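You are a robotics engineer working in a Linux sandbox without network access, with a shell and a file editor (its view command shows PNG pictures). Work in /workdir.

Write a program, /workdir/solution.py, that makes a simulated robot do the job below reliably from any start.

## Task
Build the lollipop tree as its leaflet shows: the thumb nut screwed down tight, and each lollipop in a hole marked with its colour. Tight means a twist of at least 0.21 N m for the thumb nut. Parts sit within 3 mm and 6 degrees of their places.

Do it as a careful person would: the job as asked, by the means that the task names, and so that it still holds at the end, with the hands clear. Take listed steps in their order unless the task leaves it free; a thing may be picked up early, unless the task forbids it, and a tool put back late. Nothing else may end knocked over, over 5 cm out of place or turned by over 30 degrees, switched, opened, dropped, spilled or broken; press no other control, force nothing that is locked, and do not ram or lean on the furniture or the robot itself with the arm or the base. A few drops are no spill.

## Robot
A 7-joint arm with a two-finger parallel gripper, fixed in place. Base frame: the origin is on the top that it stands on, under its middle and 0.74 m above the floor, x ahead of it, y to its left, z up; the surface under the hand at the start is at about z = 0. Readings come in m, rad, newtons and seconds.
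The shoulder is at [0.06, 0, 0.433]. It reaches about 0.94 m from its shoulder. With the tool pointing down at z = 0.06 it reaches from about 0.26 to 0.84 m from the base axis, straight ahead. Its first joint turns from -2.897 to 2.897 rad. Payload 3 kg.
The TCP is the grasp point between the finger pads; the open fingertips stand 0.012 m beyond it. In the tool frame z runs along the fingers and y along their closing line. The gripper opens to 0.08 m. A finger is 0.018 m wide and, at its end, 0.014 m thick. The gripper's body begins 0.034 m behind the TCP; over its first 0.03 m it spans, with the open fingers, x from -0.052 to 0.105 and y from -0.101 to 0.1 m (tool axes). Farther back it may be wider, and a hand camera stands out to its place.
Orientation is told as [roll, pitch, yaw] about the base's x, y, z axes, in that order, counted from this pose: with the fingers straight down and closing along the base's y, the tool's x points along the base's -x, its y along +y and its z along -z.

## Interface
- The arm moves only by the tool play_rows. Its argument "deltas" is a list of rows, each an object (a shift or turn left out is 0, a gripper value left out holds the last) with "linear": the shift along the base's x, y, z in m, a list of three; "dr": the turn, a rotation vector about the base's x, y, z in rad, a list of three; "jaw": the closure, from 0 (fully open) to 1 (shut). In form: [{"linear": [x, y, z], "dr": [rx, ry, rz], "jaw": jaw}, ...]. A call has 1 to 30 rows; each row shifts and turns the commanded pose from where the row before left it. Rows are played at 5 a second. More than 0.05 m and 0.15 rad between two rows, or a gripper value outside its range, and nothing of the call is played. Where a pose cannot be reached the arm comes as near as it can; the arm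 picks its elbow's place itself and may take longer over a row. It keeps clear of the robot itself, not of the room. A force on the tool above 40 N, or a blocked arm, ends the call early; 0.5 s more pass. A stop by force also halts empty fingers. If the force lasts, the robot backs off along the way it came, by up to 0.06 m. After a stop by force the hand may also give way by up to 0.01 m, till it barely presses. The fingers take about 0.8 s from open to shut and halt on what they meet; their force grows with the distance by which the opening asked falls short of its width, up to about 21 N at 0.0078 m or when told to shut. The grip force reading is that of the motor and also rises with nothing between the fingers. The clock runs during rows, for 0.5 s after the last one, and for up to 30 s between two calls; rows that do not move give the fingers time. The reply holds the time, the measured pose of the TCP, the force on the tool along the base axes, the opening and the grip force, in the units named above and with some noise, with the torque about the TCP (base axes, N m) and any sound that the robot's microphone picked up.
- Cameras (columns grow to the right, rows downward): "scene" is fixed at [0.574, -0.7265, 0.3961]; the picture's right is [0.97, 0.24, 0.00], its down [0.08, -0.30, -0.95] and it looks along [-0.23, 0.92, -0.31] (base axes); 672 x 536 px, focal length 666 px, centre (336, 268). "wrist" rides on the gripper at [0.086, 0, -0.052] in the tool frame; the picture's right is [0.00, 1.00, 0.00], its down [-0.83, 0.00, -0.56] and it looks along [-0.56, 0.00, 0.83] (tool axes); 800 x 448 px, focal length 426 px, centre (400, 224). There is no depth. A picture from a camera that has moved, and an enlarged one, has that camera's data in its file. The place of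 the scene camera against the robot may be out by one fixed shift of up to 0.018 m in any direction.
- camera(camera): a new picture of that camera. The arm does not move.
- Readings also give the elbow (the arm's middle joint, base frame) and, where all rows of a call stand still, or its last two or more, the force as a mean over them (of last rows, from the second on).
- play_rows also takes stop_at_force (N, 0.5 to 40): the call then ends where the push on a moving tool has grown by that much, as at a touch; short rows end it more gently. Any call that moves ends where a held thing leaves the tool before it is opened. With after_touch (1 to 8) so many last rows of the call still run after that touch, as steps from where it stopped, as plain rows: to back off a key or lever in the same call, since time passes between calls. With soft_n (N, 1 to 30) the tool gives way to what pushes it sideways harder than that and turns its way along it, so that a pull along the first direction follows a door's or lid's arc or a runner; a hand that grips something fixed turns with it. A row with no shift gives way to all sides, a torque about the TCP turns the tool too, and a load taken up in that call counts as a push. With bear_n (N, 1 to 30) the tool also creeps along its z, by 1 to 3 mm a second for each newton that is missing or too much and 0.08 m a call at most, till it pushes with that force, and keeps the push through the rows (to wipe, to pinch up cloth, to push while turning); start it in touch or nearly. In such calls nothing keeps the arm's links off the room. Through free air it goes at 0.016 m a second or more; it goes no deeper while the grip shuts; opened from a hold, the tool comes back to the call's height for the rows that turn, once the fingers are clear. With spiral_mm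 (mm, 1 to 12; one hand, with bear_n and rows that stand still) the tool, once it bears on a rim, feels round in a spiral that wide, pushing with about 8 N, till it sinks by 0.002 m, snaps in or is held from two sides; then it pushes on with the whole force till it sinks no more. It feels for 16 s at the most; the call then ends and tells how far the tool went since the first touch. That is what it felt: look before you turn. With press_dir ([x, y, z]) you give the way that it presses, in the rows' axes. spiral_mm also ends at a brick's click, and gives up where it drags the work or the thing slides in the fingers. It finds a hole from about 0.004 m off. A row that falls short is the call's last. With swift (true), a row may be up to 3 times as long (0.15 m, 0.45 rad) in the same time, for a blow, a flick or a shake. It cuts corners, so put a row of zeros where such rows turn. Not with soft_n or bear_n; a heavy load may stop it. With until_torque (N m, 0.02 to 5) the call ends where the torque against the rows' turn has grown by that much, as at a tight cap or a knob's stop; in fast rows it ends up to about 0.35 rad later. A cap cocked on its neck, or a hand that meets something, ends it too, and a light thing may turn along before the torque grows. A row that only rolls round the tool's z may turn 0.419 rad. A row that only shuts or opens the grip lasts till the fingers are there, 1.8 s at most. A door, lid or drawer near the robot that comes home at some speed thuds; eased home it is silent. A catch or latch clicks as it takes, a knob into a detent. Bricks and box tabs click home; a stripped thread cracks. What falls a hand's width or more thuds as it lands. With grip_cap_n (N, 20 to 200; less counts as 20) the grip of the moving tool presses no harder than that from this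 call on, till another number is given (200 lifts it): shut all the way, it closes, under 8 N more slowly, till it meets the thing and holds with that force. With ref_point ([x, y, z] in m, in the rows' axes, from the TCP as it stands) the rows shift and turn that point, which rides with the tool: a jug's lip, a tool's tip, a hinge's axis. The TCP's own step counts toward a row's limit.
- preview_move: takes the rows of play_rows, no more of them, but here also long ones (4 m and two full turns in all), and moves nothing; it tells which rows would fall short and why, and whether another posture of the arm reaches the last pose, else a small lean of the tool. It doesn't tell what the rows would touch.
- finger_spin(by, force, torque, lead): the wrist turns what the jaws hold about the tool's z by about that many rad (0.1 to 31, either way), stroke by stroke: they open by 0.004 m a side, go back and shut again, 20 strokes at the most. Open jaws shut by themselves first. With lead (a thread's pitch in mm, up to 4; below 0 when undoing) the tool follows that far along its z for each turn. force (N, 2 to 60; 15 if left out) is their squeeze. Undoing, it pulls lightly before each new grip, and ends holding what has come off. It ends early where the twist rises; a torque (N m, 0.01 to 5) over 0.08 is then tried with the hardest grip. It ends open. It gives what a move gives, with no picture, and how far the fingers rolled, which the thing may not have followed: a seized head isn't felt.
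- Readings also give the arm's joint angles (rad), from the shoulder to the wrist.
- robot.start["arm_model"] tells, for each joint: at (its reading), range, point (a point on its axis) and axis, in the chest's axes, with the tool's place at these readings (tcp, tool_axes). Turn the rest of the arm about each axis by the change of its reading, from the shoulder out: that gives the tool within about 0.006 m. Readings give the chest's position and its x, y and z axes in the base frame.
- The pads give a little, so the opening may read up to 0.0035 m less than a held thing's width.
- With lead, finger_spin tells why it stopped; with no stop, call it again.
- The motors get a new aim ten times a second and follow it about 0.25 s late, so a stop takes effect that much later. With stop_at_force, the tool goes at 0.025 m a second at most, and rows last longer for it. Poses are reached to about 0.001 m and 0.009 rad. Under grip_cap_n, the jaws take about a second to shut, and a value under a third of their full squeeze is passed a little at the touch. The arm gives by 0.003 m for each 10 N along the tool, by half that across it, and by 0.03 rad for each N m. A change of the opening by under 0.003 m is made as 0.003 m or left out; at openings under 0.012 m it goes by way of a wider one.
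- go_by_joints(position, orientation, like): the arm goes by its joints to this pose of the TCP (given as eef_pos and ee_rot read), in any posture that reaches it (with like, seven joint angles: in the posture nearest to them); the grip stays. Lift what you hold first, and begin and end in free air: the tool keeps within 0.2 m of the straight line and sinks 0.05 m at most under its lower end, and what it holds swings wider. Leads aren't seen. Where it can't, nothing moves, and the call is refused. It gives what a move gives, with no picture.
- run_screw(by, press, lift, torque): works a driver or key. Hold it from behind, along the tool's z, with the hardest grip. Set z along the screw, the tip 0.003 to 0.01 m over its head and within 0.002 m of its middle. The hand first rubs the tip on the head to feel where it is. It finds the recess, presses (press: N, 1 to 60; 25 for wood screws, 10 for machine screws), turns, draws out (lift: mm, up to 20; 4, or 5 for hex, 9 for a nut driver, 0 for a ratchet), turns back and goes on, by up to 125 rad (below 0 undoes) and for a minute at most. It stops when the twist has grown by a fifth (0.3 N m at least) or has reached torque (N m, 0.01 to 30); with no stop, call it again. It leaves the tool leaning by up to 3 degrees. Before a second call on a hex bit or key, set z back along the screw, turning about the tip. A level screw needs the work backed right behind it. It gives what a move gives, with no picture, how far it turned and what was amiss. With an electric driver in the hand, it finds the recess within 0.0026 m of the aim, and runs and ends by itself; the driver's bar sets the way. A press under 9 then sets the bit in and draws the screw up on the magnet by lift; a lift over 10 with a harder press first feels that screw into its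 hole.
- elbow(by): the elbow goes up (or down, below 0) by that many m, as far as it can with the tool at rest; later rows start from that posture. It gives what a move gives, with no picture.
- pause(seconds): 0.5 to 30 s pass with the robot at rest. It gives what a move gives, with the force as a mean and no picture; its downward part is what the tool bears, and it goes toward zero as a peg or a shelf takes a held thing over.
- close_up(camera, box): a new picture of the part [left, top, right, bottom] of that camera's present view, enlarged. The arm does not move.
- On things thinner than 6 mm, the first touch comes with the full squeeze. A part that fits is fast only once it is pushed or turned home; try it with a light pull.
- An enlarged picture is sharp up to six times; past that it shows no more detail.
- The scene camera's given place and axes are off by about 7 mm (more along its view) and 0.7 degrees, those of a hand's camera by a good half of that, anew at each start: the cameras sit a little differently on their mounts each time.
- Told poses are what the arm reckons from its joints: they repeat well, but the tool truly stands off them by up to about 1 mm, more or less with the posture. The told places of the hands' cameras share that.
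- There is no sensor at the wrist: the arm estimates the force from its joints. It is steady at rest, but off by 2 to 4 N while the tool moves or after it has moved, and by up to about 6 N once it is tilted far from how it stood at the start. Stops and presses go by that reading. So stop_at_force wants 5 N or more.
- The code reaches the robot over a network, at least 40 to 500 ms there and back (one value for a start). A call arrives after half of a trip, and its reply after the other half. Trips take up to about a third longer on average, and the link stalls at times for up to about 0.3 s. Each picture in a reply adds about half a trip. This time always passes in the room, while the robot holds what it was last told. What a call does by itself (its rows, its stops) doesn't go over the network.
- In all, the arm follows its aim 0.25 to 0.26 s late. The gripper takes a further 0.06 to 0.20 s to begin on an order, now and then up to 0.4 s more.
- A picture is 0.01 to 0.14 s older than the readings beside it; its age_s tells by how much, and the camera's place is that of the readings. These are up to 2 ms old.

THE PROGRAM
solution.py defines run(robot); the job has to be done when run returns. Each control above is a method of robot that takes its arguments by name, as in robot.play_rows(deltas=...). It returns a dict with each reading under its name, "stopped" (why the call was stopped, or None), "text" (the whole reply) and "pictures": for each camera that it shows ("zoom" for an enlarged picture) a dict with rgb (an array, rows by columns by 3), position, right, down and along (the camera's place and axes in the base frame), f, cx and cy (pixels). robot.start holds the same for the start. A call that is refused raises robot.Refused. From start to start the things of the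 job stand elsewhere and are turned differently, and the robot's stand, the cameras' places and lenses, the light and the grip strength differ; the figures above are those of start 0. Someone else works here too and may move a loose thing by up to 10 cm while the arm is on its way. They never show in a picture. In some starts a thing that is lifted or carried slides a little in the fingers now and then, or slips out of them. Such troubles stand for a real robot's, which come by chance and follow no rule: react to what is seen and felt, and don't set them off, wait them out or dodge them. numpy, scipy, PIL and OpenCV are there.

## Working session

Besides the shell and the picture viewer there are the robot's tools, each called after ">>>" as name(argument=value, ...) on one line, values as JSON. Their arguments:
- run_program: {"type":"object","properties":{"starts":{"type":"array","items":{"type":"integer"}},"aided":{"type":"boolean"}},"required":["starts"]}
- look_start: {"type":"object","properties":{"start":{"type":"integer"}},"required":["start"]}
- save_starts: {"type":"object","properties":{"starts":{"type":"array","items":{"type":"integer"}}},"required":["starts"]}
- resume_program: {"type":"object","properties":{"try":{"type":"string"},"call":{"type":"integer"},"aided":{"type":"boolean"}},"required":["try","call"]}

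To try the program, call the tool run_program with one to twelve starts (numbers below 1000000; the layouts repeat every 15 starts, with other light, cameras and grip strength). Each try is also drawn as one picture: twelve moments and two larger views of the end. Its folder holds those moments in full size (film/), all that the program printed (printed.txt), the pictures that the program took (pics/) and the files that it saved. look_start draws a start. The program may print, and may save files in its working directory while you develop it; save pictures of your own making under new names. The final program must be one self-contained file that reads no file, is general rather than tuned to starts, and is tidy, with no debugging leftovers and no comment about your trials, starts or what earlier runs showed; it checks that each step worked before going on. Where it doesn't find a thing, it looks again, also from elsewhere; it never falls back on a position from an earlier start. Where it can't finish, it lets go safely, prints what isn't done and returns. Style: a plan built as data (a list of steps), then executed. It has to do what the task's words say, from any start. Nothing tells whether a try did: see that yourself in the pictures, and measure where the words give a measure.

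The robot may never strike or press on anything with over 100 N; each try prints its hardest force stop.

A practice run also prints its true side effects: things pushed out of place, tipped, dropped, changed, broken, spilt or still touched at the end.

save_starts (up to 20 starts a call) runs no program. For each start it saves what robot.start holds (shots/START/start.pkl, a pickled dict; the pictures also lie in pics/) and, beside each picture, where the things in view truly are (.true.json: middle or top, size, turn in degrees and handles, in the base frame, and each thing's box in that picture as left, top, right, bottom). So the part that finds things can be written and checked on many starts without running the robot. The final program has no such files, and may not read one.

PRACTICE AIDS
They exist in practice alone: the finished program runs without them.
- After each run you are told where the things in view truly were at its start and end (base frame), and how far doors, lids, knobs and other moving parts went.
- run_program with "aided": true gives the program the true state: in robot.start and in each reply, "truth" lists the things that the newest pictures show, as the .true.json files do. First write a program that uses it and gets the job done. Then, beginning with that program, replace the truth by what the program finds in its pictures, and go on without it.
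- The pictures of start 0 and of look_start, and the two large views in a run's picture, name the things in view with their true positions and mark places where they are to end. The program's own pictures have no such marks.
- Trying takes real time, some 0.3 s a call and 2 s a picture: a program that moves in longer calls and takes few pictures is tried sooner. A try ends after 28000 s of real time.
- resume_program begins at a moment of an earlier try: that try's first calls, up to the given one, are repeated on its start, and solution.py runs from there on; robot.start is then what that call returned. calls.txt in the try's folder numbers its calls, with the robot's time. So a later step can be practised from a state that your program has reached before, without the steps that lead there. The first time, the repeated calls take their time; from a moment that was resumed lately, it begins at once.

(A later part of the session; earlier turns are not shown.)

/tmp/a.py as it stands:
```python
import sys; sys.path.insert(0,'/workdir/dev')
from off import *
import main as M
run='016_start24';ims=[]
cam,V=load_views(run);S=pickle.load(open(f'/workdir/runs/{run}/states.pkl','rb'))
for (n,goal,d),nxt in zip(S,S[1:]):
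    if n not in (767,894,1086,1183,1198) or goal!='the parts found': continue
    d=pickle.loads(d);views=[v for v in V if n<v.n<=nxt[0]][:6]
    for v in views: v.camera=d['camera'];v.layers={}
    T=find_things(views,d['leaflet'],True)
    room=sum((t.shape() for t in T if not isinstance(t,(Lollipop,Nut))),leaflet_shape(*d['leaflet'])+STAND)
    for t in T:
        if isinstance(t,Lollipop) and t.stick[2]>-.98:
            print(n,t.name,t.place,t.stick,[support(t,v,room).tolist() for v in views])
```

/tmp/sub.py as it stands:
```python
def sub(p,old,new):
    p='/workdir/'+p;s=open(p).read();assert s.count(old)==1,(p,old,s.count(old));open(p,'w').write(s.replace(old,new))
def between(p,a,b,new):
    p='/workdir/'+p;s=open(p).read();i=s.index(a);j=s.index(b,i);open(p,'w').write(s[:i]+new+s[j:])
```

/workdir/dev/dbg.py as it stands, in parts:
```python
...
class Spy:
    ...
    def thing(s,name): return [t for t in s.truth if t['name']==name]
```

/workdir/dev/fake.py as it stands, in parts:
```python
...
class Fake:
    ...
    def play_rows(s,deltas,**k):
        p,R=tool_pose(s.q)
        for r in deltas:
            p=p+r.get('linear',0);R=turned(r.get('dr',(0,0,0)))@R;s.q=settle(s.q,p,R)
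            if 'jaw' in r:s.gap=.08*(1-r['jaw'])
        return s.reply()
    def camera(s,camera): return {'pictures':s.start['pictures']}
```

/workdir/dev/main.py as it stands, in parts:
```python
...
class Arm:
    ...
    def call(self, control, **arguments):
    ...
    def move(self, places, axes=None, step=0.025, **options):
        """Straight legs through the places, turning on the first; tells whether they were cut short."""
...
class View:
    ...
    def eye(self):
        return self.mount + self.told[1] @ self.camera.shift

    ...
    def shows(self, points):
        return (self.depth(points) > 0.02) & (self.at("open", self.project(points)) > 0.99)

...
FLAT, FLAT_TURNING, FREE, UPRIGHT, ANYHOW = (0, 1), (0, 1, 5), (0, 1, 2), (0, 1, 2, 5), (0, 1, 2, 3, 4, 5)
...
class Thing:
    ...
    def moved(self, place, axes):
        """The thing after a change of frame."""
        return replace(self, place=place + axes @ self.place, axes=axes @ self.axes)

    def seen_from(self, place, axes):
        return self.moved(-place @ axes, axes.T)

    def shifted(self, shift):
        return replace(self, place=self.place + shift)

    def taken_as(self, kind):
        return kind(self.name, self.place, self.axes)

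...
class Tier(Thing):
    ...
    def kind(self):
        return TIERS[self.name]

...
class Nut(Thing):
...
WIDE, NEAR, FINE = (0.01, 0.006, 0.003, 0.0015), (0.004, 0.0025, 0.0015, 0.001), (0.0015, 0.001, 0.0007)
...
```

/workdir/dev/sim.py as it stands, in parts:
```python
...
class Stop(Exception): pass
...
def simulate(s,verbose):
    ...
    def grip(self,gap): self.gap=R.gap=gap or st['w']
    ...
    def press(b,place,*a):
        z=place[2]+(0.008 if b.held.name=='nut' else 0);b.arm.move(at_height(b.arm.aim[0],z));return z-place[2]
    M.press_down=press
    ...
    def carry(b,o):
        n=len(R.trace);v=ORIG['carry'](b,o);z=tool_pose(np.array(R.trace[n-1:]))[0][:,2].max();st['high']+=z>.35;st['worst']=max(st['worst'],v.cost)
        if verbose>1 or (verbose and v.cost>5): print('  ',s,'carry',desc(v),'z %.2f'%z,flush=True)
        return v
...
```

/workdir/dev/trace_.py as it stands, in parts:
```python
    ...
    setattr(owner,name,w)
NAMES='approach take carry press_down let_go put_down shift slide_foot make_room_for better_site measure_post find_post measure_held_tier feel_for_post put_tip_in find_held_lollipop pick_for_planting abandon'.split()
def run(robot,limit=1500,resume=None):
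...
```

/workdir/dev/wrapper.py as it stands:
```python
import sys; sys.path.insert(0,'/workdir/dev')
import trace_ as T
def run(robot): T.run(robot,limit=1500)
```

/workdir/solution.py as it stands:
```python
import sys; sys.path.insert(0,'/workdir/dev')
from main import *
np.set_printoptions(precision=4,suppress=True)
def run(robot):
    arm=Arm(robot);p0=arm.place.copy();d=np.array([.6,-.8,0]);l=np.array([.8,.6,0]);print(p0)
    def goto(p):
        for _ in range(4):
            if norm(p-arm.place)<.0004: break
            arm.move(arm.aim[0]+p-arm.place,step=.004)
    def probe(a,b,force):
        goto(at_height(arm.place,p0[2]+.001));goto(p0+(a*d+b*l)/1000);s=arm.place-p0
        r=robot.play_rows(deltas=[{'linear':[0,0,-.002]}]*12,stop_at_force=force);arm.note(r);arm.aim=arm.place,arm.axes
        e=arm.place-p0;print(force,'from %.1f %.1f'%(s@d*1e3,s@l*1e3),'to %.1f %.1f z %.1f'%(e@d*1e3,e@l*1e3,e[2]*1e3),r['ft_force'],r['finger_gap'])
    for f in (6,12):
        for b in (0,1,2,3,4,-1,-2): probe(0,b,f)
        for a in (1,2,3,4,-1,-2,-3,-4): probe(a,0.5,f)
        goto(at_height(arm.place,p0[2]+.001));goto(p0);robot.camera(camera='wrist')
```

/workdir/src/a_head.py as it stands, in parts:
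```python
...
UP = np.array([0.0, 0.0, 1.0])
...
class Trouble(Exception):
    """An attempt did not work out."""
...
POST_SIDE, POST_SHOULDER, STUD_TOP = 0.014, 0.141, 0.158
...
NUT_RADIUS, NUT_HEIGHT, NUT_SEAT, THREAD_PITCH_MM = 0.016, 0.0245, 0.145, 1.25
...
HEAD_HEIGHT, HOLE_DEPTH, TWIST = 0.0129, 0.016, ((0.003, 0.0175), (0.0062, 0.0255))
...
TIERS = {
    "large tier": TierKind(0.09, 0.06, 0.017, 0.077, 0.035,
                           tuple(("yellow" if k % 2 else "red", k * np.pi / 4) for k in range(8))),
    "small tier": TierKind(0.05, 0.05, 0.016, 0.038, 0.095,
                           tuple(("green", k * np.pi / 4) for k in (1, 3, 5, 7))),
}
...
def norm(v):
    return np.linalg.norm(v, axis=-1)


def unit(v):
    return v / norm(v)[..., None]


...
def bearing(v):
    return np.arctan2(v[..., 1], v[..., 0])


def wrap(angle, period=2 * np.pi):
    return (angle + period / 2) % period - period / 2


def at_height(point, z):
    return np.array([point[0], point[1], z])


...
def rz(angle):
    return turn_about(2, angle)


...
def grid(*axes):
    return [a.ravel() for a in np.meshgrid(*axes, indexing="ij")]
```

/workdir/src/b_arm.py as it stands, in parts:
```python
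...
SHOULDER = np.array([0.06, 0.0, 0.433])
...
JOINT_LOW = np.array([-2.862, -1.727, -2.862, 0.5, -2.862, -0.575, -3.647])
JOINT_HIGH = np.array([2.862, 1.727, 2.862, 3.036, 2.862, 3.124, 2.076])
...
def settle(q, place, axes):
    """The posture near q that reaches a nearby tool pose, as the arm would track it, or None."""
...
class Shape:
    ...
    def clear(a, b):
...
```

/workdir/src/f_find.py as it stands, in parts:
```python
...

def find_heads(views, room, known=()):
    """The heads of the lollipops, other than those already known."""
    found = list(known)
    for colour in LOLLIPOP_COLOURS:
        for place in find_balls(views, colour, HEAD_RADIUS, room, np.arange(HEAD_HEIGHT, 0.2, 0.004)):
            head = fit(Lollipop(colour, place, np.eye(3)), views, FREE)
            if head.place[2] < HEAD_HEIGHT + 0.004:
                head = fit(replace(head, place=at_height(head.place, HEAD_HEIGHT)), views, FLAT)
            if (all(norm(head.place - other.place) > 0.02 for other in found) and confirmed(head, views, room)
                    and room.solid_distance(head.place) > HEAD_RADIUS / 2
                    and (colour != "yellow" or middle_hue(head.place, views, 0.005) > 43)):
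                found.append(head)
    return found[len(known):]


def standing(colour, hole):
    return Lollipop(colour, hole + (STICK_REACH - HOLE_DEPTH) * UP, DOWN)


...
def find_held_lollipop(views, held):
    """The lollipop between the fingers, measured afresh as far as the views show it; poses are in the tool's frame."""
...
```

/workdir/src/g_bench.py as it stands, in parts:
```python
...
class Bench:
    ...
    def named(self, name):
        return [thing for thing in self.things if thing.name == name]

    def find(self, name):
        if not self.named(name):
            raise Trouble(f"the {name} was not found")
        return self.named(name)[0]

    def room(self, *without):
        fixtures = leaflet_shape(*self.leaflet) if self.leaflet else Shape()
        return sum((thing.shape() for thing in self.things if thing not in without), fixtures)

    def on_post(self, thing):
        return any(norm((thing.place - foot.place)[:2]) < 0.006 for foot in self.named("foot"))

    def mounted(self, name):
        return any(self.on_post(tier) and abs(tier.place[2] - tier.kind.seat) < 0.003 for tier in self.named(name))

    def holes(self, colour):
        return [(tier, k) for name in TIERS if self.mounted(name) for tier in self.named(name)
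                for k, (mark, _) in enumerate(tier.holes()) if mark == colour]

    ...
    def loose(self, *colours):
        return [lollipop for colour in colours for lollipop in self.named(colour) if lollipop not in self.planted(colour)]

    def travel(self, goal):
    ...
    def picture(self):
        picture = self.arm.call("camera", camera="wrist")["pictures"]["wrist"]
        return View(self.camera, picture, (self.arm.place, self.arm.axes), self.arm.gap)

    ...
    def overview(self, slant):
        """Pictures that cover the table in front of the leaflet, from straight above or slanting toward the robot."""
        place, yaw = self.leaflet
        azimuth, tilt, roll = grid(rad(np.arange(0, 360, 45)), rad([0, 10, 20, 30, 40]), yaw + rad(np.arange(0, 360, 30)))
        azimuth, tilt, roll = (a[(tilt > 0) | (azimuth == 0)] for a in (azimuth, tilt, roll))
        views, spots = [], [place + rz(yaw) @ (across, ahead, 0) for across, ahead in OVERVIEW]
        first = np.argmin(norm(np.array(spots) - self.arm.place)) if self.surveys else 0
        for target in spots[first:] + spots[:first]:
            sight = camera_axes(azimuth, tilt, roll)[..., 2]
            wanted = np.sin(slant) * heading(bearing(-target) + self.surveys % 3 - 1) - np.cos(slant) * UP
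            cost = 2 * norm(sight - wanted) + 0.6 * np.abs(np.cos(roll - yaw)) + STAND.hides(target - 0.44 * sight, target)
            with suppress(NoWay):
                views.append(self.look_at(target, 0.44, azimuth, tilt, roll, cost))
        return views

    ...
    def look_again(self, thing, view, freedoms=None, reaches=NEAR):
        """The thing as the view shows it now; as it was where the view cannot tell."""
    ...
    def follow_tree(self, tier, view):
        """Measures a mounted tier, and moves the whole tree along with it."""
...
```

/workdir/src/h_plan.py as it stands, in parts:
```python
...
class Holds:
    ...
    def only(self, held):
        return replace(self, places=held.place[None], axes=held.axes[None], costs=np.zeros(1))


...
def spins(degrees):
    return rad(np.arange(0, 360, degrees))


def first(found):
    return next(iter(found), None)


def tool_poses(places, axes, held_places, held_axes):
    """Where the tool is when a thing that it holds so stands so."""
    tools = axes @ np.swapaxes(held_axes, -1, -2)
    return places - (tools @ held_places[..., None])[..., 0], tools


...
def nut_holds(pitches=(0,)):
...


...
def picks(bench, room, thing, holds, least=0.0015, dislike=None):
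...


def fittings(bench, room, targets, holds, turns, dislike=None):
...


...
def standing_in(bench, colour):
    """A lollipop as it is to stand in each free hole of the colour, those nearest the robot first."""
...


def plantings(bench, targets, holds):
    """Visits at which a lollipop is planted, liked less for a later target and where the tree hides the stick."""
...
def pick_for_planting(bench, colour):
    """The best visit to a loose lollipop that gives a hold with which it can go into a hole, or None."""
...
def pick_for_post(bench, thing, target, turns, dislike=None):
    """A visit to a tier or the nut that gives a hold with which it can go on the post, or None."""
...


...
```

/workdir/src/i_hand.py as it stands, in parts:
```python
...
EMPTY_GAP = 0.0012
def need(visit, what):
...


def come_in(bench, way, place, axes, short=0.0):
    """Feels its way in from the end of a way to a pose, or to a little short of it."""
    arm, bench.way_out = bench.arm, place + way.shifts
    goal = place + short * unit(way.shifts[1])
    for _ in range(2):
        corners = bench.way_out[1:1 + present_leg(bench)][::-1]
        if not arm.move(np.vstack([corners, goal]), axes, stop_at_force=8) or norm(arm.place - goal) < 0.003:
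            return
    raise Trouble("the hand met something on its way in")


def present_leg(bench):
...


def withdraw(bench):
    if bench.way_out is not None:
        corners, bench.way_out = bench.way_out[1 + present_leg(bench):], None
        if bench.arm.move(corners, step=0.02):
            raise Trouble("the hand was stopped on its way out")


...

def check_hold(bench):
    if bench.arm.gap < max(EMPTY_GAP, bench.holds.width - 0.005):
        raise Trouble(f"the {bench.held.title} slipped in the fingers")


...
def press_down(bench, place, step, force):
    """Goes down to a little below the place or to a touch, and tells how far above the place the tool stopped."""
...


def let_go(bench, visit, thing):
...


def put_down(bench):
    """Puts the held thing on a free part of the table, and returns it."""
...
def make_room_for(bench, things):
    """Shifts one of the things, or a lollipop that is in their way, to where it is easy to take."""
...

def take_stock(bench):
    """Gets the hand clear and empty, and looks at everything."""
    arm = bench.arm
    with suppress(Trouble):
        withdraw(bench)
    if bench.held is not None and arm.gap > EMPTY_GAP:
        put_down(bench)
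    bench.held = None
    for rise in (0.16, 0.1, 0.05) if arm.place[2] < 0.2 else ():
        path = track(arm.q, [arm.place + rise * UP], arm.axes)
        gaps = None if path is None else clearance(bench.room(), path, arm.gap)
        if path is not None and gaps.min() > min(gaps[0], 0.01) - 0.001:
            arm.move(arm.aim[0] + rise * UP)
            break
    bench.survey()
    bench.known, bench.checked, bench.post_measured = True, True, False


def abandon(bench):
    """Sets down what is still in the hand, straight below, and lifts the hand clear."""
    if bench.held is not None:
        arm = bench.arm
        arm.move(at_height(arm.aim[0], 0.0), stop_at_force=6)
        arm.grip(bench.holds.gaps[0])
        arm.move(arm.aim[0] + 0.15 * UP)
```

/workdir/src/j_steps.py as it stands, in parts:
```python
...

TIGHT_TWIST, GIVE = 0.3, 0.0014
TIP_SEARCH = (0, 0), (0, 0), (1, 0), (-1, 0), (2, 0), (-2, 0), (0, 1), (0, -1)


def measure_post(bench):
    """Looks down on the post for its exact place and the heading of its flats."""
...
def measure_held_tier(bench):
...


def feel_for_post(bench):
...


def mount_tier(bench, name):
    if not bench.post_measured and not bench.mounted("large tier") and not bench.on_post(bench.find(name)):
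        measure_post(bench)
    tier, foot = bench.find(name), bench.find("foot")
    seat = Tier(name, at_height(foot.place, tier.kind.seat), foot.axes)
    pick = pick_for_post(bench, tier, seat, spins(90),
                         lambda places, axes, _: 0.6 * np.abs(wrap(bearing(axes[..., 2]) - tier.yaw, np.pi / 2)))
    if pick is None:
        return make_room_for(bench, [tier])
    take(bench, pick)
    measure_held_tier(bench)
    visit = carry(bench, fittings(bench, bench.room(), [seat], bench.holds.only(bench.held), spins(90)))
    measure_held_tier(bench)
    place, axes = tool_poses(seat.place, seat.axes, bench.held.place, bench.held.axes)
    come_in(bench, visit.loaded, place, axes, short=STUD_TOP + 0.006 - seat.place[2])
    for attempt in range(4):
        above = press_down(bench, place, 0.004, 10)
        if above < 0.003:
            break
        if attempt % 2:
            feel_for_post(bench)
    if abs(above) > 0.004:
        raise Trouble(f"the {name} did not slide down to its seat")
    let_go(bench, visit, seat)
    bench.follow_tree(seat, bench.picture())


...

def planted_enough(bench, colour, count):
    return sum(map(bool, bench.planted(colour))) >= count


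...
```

```bash
cd /workdir/dev; sed -i 's/if isinstance(t,Lollipop) and t.stick\[2\]>-.98:/if isinstance(t,Lollipop) and n in (767,1086) and t.name!="red":/' /tmp/a.py; export OMP_NUM_THREADS=1 OPENBLAS_NUM_THREADS=1; python3 /tmp/a.py
```

```text
767 green [ 0.3604 -0.0821  0.1618] [-0.0493  0.0723 -0.9962] [[0, 0], [0, 0], [19, 21], [0, 0], [0, 0], [0, 0]]
767 yellow [ 0.1118 -0.5222  0.0129] [ 0.8506  0.5081 -0.1351] [[29, 32], [0, 0], [0, 0], [0, 0], [0, 0], [29, 32]]
767 yellow [ 0.3953 -0.0659  0.119 ] [-0.0587 -0.0251 -0.998 ] [[0, 0], [0, 0], [23, 26], [31, 32], [0, 0], [0, 0]]
767 yellow [0.3093 0.0058 0.119 ] [-0.0211 -0.0396 -0.999 ] [[0, 0], [0, 0], [29, 32], [30, 32], [0, 0], [0, 0]]
767 yellow [ 0.3233 -0.1507  0.119 ] [-0.0398 -0.0021 -0.9992] [[0, 0], [28, 32], [16, 32], [0, 0], [13, 16], [0, 0]]
767 green [ 0.3532 -0.072   0.179 ] [-0.0183  0.0121 -0.9998] [[0, 0], [0, 0], [18, 20], [0, 0], [0, 0], [0, 0]]
767 green [ 0.3131 -0.0336  0.179 ] [-0.029  -0.0331 -0.999 ] [[0, 0], [0, 0], [27, 32], [28, 32], [0, 0], [0, 0]]
767 green [ 0.2754 -0.078   0.179 ] [ 0.0065  0.0101 -0.9999] [[0, 0], [0, 0], [29, 32], [0, 0], [0, 0], [0, 0]]
767 green [ 0.3206 -0.1162  0.179 ] [-0.0456  0.052  -0.9976] [[0, 0], [16, 19], [29, 31], [0, 0], [4, 5], [0, 0]]
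1086 green [ 0.3598 -0.0815  0.1627] [-0.0504  0.065  -0.9966] [[0, 0], [0, 0], [0, 0], [0, 0], [18, 22], [0, 0]]
1086 yellow [ 0.0938 -0.4409  0.0129] [-0.863   0.4853 -0.14  ] [[29, 32], [29, 32], [29, 32], [14, 14], [0, 0], [0, 0]]
1086 yellow [ 0.3951 -0.0658  0.119 ] [-0.0553 -0.0222 -0.9982] [[0, 0], [0, 0], [0, 0], [0, 0], [24, 27], [30, 32]]
1086 yellow [0.3093 0.0061 0.119 ] [-0.0213 -0.0392 -0.999 ] [[0, 0], [0, 0], [0, 0], [0, 0], [29, 32], [30, 32]]
1086 yellow [ 0.3236 -0.1504  0.119 ] [-0.0432 -0.0023 -0.9991] [[21, 23], [0, 0], [0, 0], [29, 32], [15, 32], [0, 0]]
1086 green [ 0.3528 -0.0718  0.179 ] [-0.0131  0.0137 -0.9998] [[0, 0], [0, 0], [0, 0], [0, 0], [18, 22], [0, 0]]
1086 green [ 0.3129 -0.0335  0.179 ] [-0.0265 -0.0301 -0.9992] [[0, 0], [0, 0], [0, 0], [0, 0], [25, 32], [30, 32]]
1086 green [ 0.2754 -0.0779  0.179 ] [ 0.007   0.0128 -0.9999] [[0, 0], [0, 0], [0, 0], [0, 0], [29, 32], [0, 0]]
1086 green [ 0.3207 -0.1159  0.179 ] [-0.0462  0.0522 -0.9976] [[8, 11], [0, 0], [0, 0], [16, 19], [30, 32], [0, 0]]
```

```bash
cd /workdir/dev; cat > /tmp/e.py <<'E'
from sub import *
A,B,F,G,H,I,J=('src/a_head.py','src/b_arm.py','src/f_find.py','src/g_bench.py','src/h_plan.py','src/i_hand.py','src/j_steps.py')
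sub(F,'''def find_heads(views, room, known=()):''','''def same_head(head, other, views):
    """Whether a head is another one over again, be it at a wrong distance from the camera."""
    offset = other.place - head.place
    sights = [unit(head.place - view.eye) for view in views if view.shows(head.place)]
    return norm(offset) < 0.02 or (head.name == other.name and all(norm(np.cross(s, offset)) < 0.008 for s in sights))


def find_heads(views, room, known=()):''')
sub(F,'if (all(norm(head.place - other.place) > 0.02 for other in found) and','if (not any(same_head(head, other, views) for other in found) and')
sub(G,'''        first = np.argmin(norm(np.array(spots) - self.arm.place)) if self.surveys else 0
        for target in spots[first:] + spots[:first]:
''','''        nearest = np.argmin(norm(np.array(spots) - self.arm.place)) if self.surveys else 0
        treetop = [foot.place + 0.1 * UP for foot in self.named("foot") if self.nut_tight]
        for target in spots[nearest:] + spots[:nearest] + treetop:
''')
# setbacks
sub(I,'''def come_in(bench, way''','''@contextmanager
def trying(bench, visit):
    """Notes the visit as a setback if it ends in trouble, so that another one is chosen next time."""
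    try:
        yield
    except Trouble:
        bench.setbacks.append(visit)
        raise


def come_in(bench, way''')
between(I,'def withdraw(bench):','def check_hold','''def withdraw(bench, **options):
    if bench.way_out is not None:
        if bench.arm.move(bench.way_out[1 + present_leg(bench):], step=0.02, **options):
            raise Trouble("the hand was stopped on its way out")
        bench.way_out = None


def approach(bench, visit):
    """Brings the open fingers round a thing after a last look at it, and returns the thing as seen."""
    bench.arm.grip(visit.gap)
    bench.travel(visit.empty.q)
    seen = bench.look_again(visit.thing, bench.picture())
    come_in(bench, visit.empty, *tool_poses(seen.place, seen.axes, visit.held.place, visit.held.axes))
    return seen


def take(bench, visit):
    with trying(bench, visit):
        arm, seen = bench.arm, approach(bench, visit)
        arm.grip(0)
        if arm.gap < EMPTY_GAP or abs(arm.gap - visit.holds.width) > 0.004:
            arm.grip(visit.gap)
            raise Trouble(f"the fingers did not get the {seen.title}")
        held = seen.seen_from(arm.place, arm.axes)
        bench.held, bench.holds = held.shifted((visit.held.place - held.place) * (0, 1, 0)), visit.holds
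        bench.things.remove(visit.thing)
        bench.way_out = arm.aim[0] + visit.loaded.shifts
        withdraw(bench, **({"stop_at_force": 10} if isinstance(seen, (Tier, Nut)) and bench.on_post(seen) else {}))
        check_hold(bench)


''')
between(I,'def take_stock(bench):','    for rise in (0.16','''def empty_hand(bench):
    """Backs the hand out and puts down what it holds; what sticks on the post is let go there."""
    arm = bench.arm
    if bench.held is not None and bench.on_post(bench.held.moved(arm.place, arm.axes)):
        try:
            withdraw(bench, stop_at_force=10)
        except Trouble:
            arm.grip(bench.holds.gaps[-1])
            bench.held = None
    with suppress(Trouble):
        withdraw(bench)
    bench.way_out = None
    if bench.held is not None and arm.gap > EMPTY_GAP and not isinstance(bench.held, Foot):
        with suppress(NoWay):
            put_down(bench)
    abandon(bench)


def take_stock(bench):
    """Gets the hand clear and empty, and looks at everything."""
    arm = bench.arm
    empty_hand(bench)
''')
between(I,'def abandon(bench):','        arm.move(arm.aim[0] + 0.15','''def abandon(bench):
    """Sets down what is still in the hand, straight below, and lifts the hand clear."""
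    arm, held, bench.held = bench.arm, bench.held, None
    if held is not None and arm.gap > EMPTY_GAP:
        arm.move(at_height(arm.aim[0], 0.0), stop_at_force=6)
        arm.grip(bench.holds.gaps[0])
''')
sub(J,'''TIGHT_TWIST, GIVE = 0.3, 0.0014
TIP_SEARCH = (0, 0), (0, 0), (1, 0), (-1, 0), (2, 0), (-2, 0), (0, 1), (0, -1)
''','''TIGHT_TWIST, STROKE = 0.3, 2.6
HOLE_CAPTURE = 0.0013  # how far off a hole's middle a tip still slips in
''')
between(J,'def mount_tier(bench, name):','def planted_enough','''def lower_tier(bench, visit, seat):
    """Threads the held tier on the post and lowers it to its seat."""
    measure_held_tier(bench)
    place, axes = tool_poses(seat.place, seat.axes, bench.held.place, bench.held.axes)
    come_in(bench, visit.loaded, place, axes, short=STUD_TOP + 0.006 - seat.place[2])
    for attempt in range(4):
        above = press_down(bench, place, 0.004, 10)
        if above < 0.003:
            break
        if attempt % 2:
            feel_for_post(bench)
    if abs(above) > 0.004:
        raise Trouble(f"the {seat.name} did not slide down to its seat")


def mount_tier(bench, name):
    if not bench.post_measured and not bench.mounted("large tier") and not bench.on_post(bench.find(name)):
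        measure_post(bench)
    tier, foot = bench.find(name), bench.find("foot")
    seat = Tier(name, at_height(foot.place, tier.kind.seat), foot.axes)
    pick = pick_for_post(bench, tier, seat, spins(90),
                         lambda places, axes, _: 0.6 * np.abs(wrap(bearing(axes[..., 2]) - tier.yaw, np.pi / 2)))
    if pick is None:
        return make_room_for(bench, [tier])
    take(bench, pick)
    with trying(bench, pick):
        measure_held_tier(bench)
        visit = carry(bench, fittings(bench, bench.room(), [seat], bench.holds.only(bench.held), spins(90)))
        with trying(bench, visit):
            lower_tier(bench, visit, seat)
    let_go(bench, visit, seat)
    bench.follow_tree(seat, bench.picture())


def wound_wrist(places, axes, _):
    """How much a hand that points down is disliked for a last joint that is far from the middle of its range."""
    wrist = bearing(places - SHOULDER) - bearing(-axes[..., 0])
    return 3 * np.maximum(0, np.abs(wrap(wrist - (JOINT_LOW[6] + JOINT_HIGH[6]) / 2)) - 0.6)


def set_nut_on_stud(bench, pick, seat):
    take(bench, pick)
    visit = carry(bench, fittings(bench, bench.room(), [seat], bench.holds.only(bench.held), spins(10), wound_wrist))
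    axis = bench.follow_tree(bench.find("small tier"), bench.picture()).place
    place, axes = tool_poses(at_height(axis, NUT_SEAT), seat.axes, bench.held.place, bench.held.axes)
    come_in(bench, visit.loaded, place, axes, short=STUD_TOP + 0.006 - NUT_SEAT)
    if press_down(bench, place, 0.002, 6) > 0.011:
        feel_for_post(bench)
    if not 0.002 < bench.arm.place[2] - place[2] < 0.012:
        raise Trouble("the nut did not settle on the stud")
    bench.held = None
    bench.things.append(replace(seat, place=at_height(axis, NUT_SEAT)))


def spin_nut(bench):
    """Turns the nut between the fingers, in strokes about the hand's present pose, and tells whether it came tight."""
    arm, gap = bench.arm, nut_holds().gaps[1]
    wound_back, stops = rz(STROKE / 2) @ arm.aim[1], []
    while len(stops) < 8 and not any("torque" in stop for stop in stops):
        arm.move(arm.aim[0], wound_back)
        try:
            reply = arm.call("finger_spin", by=6 * STROKE, force=15, torque=TIGHT_TWIST, lead=THREAD_PITCH_MM)
        finally:
            arm.aim = arm.place, arm.axes
            arm.grip(gap)
        stops.append(reply["stopped"] or "")
    bench.way_out = arm.place + np.array([0 * UP, 0.06 * UP])
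    withdraw(bench)
    return "torque" in stops[-1]


def screw_nut(bench):
    nut = bench.find("nut")
    seat = Nut("nut", at_height(bench.find("foot").place, NUT_SEAT), np.eye(3))
    if bench.on_post(nut):
        approach(bench, need(first(picks(bench, bench.room(nut), nut, nut_holds(), dislike=wound_wrist)), "reach the nut"))
    elif pick := pick_for_post(bench, nut, seat, spins(10)):
        set_nut_on_stud(bench, pick, seat)
    else:
        return make_room_for(bench, [nut])
    twisted = spin_nut(bench)
    view = bench.picture()
    for name in TIERS:
        bench.follow_tree(bench.find(name), view)
    height = bench.look_again(at_seat(bench.find("nut")), view, (2,), WIDE).place[2]
    if not twisted or abs(height - NUT_SEAT) > 0.003:
        raise Trouble("the nut did not come tight in its seat")
    bench.nut_tight = True


def hover_over_hole(bench, colour):
    """Holds the lollipop upright with its tip just over a free hole, and returns the visit and a picture from there."""
    for _ in range(3):
        withdraw(bench)
        visit = carry(bench, plantings(bench, standing_in(bench, colour), bench.holds.only(bench.held)))
        with trying(bench, visit):
            views = [bench.picture()]
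            come_in(bench, visit.loaded, visit.place, visit.axes, short=HOLE_DEPTH + 0.01)
        views.append(bench.picture())
        bench.held = find_held_lollipop(views, visit.held)
        if norm(bench.held.stick - visit.held.stick) < 0.06 and norm(bench.held.place - visit.held.place) < 0.003:
            break
    return visit, views[-1]


def put_tip_in(bench, hole):
    """Lowers the stick into the hole and tells whether it went in; after a miss, tries the likeliest spot that is left."""
    arm = bench.arm

    def tip():
        return bench.held.moved(arm.place, arm.axes).tip

    along, across = grid(np.arange(-0.008, 0.0081, 0.0004), np.arange(-0.004, 0.0041, 0.0004))
    sight = arm.axes @ (bench.held.tip - bench.camera.seat)
    spots = hole + np.column_stack([along, across, 0 * along]) @ rz(bearing(sight)).T
    odds = (1 + (along / 0.003) ** 2 + (across / 0.0014) ** 2) ** -2
    caught = np.exp(-(norm(spots[:, None] - spots) / HOLE_CAPTURE) ** 4)
    for _ in range(10):
        spot = spots[(caught @ odds).argmax()]
        for height in (0.007, 0.005, 0.0035):
            if arm.move(arm.aim[0] + spot + height * UP - tip(), step=0.004):
                return False
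            if norm((spot - tip())[:2]) < 0.0005:
                break
        if press_down(bench, arm.place + (hole - tip() - HOLE_DEPTH)[2] * UP, 0.0015, 10) < HOLE_DEPTH / 2:
            return True
        odds = odds * (1 - 0.85 * caught[norm(spots - tip()).argmin()])
        arm.move(arm.aim[0] + 0.008 * UP)
    return False


def stand_in_hole(bench, colour):
    """Puts the held lollipop into a free hole of its colour, and returns the visit and the hole."""
    for _ in range(2):
        visit, view = hover_over_hole(bench, colour)
        tier, k = min(bench.holes(colour), key=lambda hole: norm(hole[0].holes()[hole[1]][1] - visit.thing.tip))
        hole = bench.follow_tree(tier, view).holes()[k][1]
        if put_tip_in(bench, hole):
            return visit, hole
        bench.setbacks.append(visit)
    raise Trouble(f"the {bench.held.title} did not find its hole")


def plant_lollipop(bench, colour):
    if not bench.loose(colour) or not standing_in(bench, colour):
        raise Trouble(f"no {colour} lollipop or no hole for it was found")
    pick = pick_for_planting(bench, colour)
    if pick is None:
        return make_room_for(bench, bench.loose(colour))
    take(bench, pick)
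    with trying(bench, pick):
        bench.held = find_held_lollipop([bench.picture()], bench.held)
        visit, hole = stand_in_hole(bench, colour)
    lollipop = standing(colour, hole)
    let_go(bench, visit, lollipop)
    bench.look_again(lollipop.taken_as(WrappedHead), bench.picture(), FREE, WIDE)


''')
sub(J,'''    height = bench.look_again(at_seat(bench.find("nut")), view, (2,), WIDE).place[2]
    if not twisted or abs(height - NUT_SEAT) > 0.003:
''','''    nut = bench.find("nut")
    nut.place = at_height(nut.place, NUT_SEAT)
    if not twisted or abs(bench.look_again(nut, view, (2,), WIDE).place[2] - NUT_SEAT) > 0.003:
''')
sub('dev/trace_.py',"feel_for_post put_tip_in","feel_for_post put_tip_in spin_nut")
sub('dev/sim.py',"z=place[2]+(0.008 if b.held.name=='nut' else 0)","z=place[2]+(0.008 if b.held.name=='nut' else 0)")
sub('dev/fake.py',"s.q=settle(s.q,p,R)\n","q=settle(s.q,p,R)\n            if q is None: print('   FAKE out of reach',p);return s.reply()|{'text':'out of reach'}\n            s.q=q\n")
E
python3 /tmp/e.py && ./build.sh && export OMP_NUM_THREADS=1 OPENBLAS_NUM_THREADS=1 && (timeout 570 python3 sim.py 1 0 1 2 3 4 5 6 7 > /tmp/s1.txt 2>&1 & timeout 570 python3 sim.py 1 8 9 10 11 12 13 14 > /tmp/s2.txt 2>&1; wait; grep -hv " shift [a-z]* *[a-z]* \[" /tmp/s1.txt /tmp/s2.txt | cut -c1-170)
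```

```text
   0 slide [0.27 0.17 0.  ] [0.35 0.17 0.  ] 20.0 -> 2.2
The tree is built.
0 ok shift 8 surv 0 high 1 worst 2.45 slide 1 noway 0 calls 256 75s
   1 slide [ 0.22 -0.27  0.  ] [ 0.28 -0.32  0.  ] 20.0 -> 1.3
The tree is built.
1 ok shift 6 surv 0 high 2 worst 0.806 slide 1 noway 0 calls 239 57s
   2 slide [ 0.28 -0.2   0.  ] [ 0.3  -0.28  0.  ] 20.0 -> 1.4
   2 take green [ 0.26 -0.44  0.01] c5.4 gap32 a0 f64 off[-6  0  9] legs1/1
The tree is built.
2 ok shift 7 surv 0 high 5 worst 1.07 slide 1 noway 0 calls 237 55s
   3 slide [ 0.32 -0.16  0.  ] [ 0.44 -0.16  0.  ] 8.9 -> 1.0
The tree is built.
3 ok shift 7 surv 0 high 5 worst 0.736 slide 1 noway 0 calls 249 40s
The tree is built.
4 ok shift 10 surv 0 high 2 worst 1.13 slide 0 noway 0 calls 263 59s
The tree is built.
5 ok shift 4 surv 0 high 3 worst 1.19 slide 0 noway 1 calls 229 36s
   6 slide [ 0.32 -0.26  0.  ] [ 0.34 -0.34  0.  ] 4.5 -> 1.4
the foot within reach: there is no way to slide the foot; looking again
   6 slide [ 0.32 -0.26  0.  ] [ 0.34 -0.34  0.  ] 4.5 -> 1.4
the foot within reach: there is no way to slide the foot; looking again
   6 slide [ 0.32 -0.26  0.  ] [ 0.34 -0.34  0.  ] 4.5 -> 1.4
the foot within reach: there is no way to slide the foot; looking again
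The tree is built.
6 ok shift 7 surv 3 high 2 worst 3.47 slide 3 noway 0 calls 230 88s
   7 slide [0.39 0.09 0.  ] [0.45 0.09 0.  ] 5.0 -> 1.3
The tree is built.
7 ok shift 7 surv 0 high 4 worst 0.731 slide 1 noway 0 calls 240 48s
The tree is built.
8 ok shift 6 surv 0 high 5 worst 0.914 slide 0 noway 0 calls 228 46s
room round the foot: there is no free way; looking again
   9 slide [ 0.3  -0.22  0.  ] [ 0.35 -0.26  0.  ] 4.1 -> 1.3
The tree is built.
9 ok shift 7 surv 1 high 4 worst 0.794 slide 1 noway 1 calls 234 54s
The tree is built.
10 ok shift 7 surv 0 high 5 worst 2.33 slide 0 noway 1 calls 220 58s
   11 slide [ 0.29 -0.27  0.  ] [ 0.33 -0.33  0.  ] 6.8 -> 1.3
The tree is built.
11 ok shift 7 surv 0 high 4 worst 0.671 slide 1 noway 0 calls 251 52s
   12 slide [ 0.29 -0.16  0.  ] [ 0.33 -0.17  0.  ] 20.0 -> 5.5
   12 slide [ 0.33 -0.17  0.  ] [ 0.36 -0.22  0.  ] 5.5 -> 1.6
   12 take yellow [ 0.45 -0.37  0.01] c5.4 gap32 a59 f55 off[6 0 9] legs1/1
The tree is built.
12 ok shift 8 surv 0 high 6 worst 0.896 slide 2 noway 0 calls 254 52s
The tree is built.
13 ok shift 7 surv 0 high 4 worst 0.998 slide 0 noway 0 calls 238 45s
   14 slide [0.35 0.1  0.  ] [0.45 0.1  0.  ] 7.6 -> 1.1
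The tree is built.
14 ok shift 6 surv 0 high 5 worst 0.709 slide 1 noway 0 calls 228 37s
```

```bash
cd /workdir; cp dev/wrapper.py solution.py
```

```text
(no output)
```

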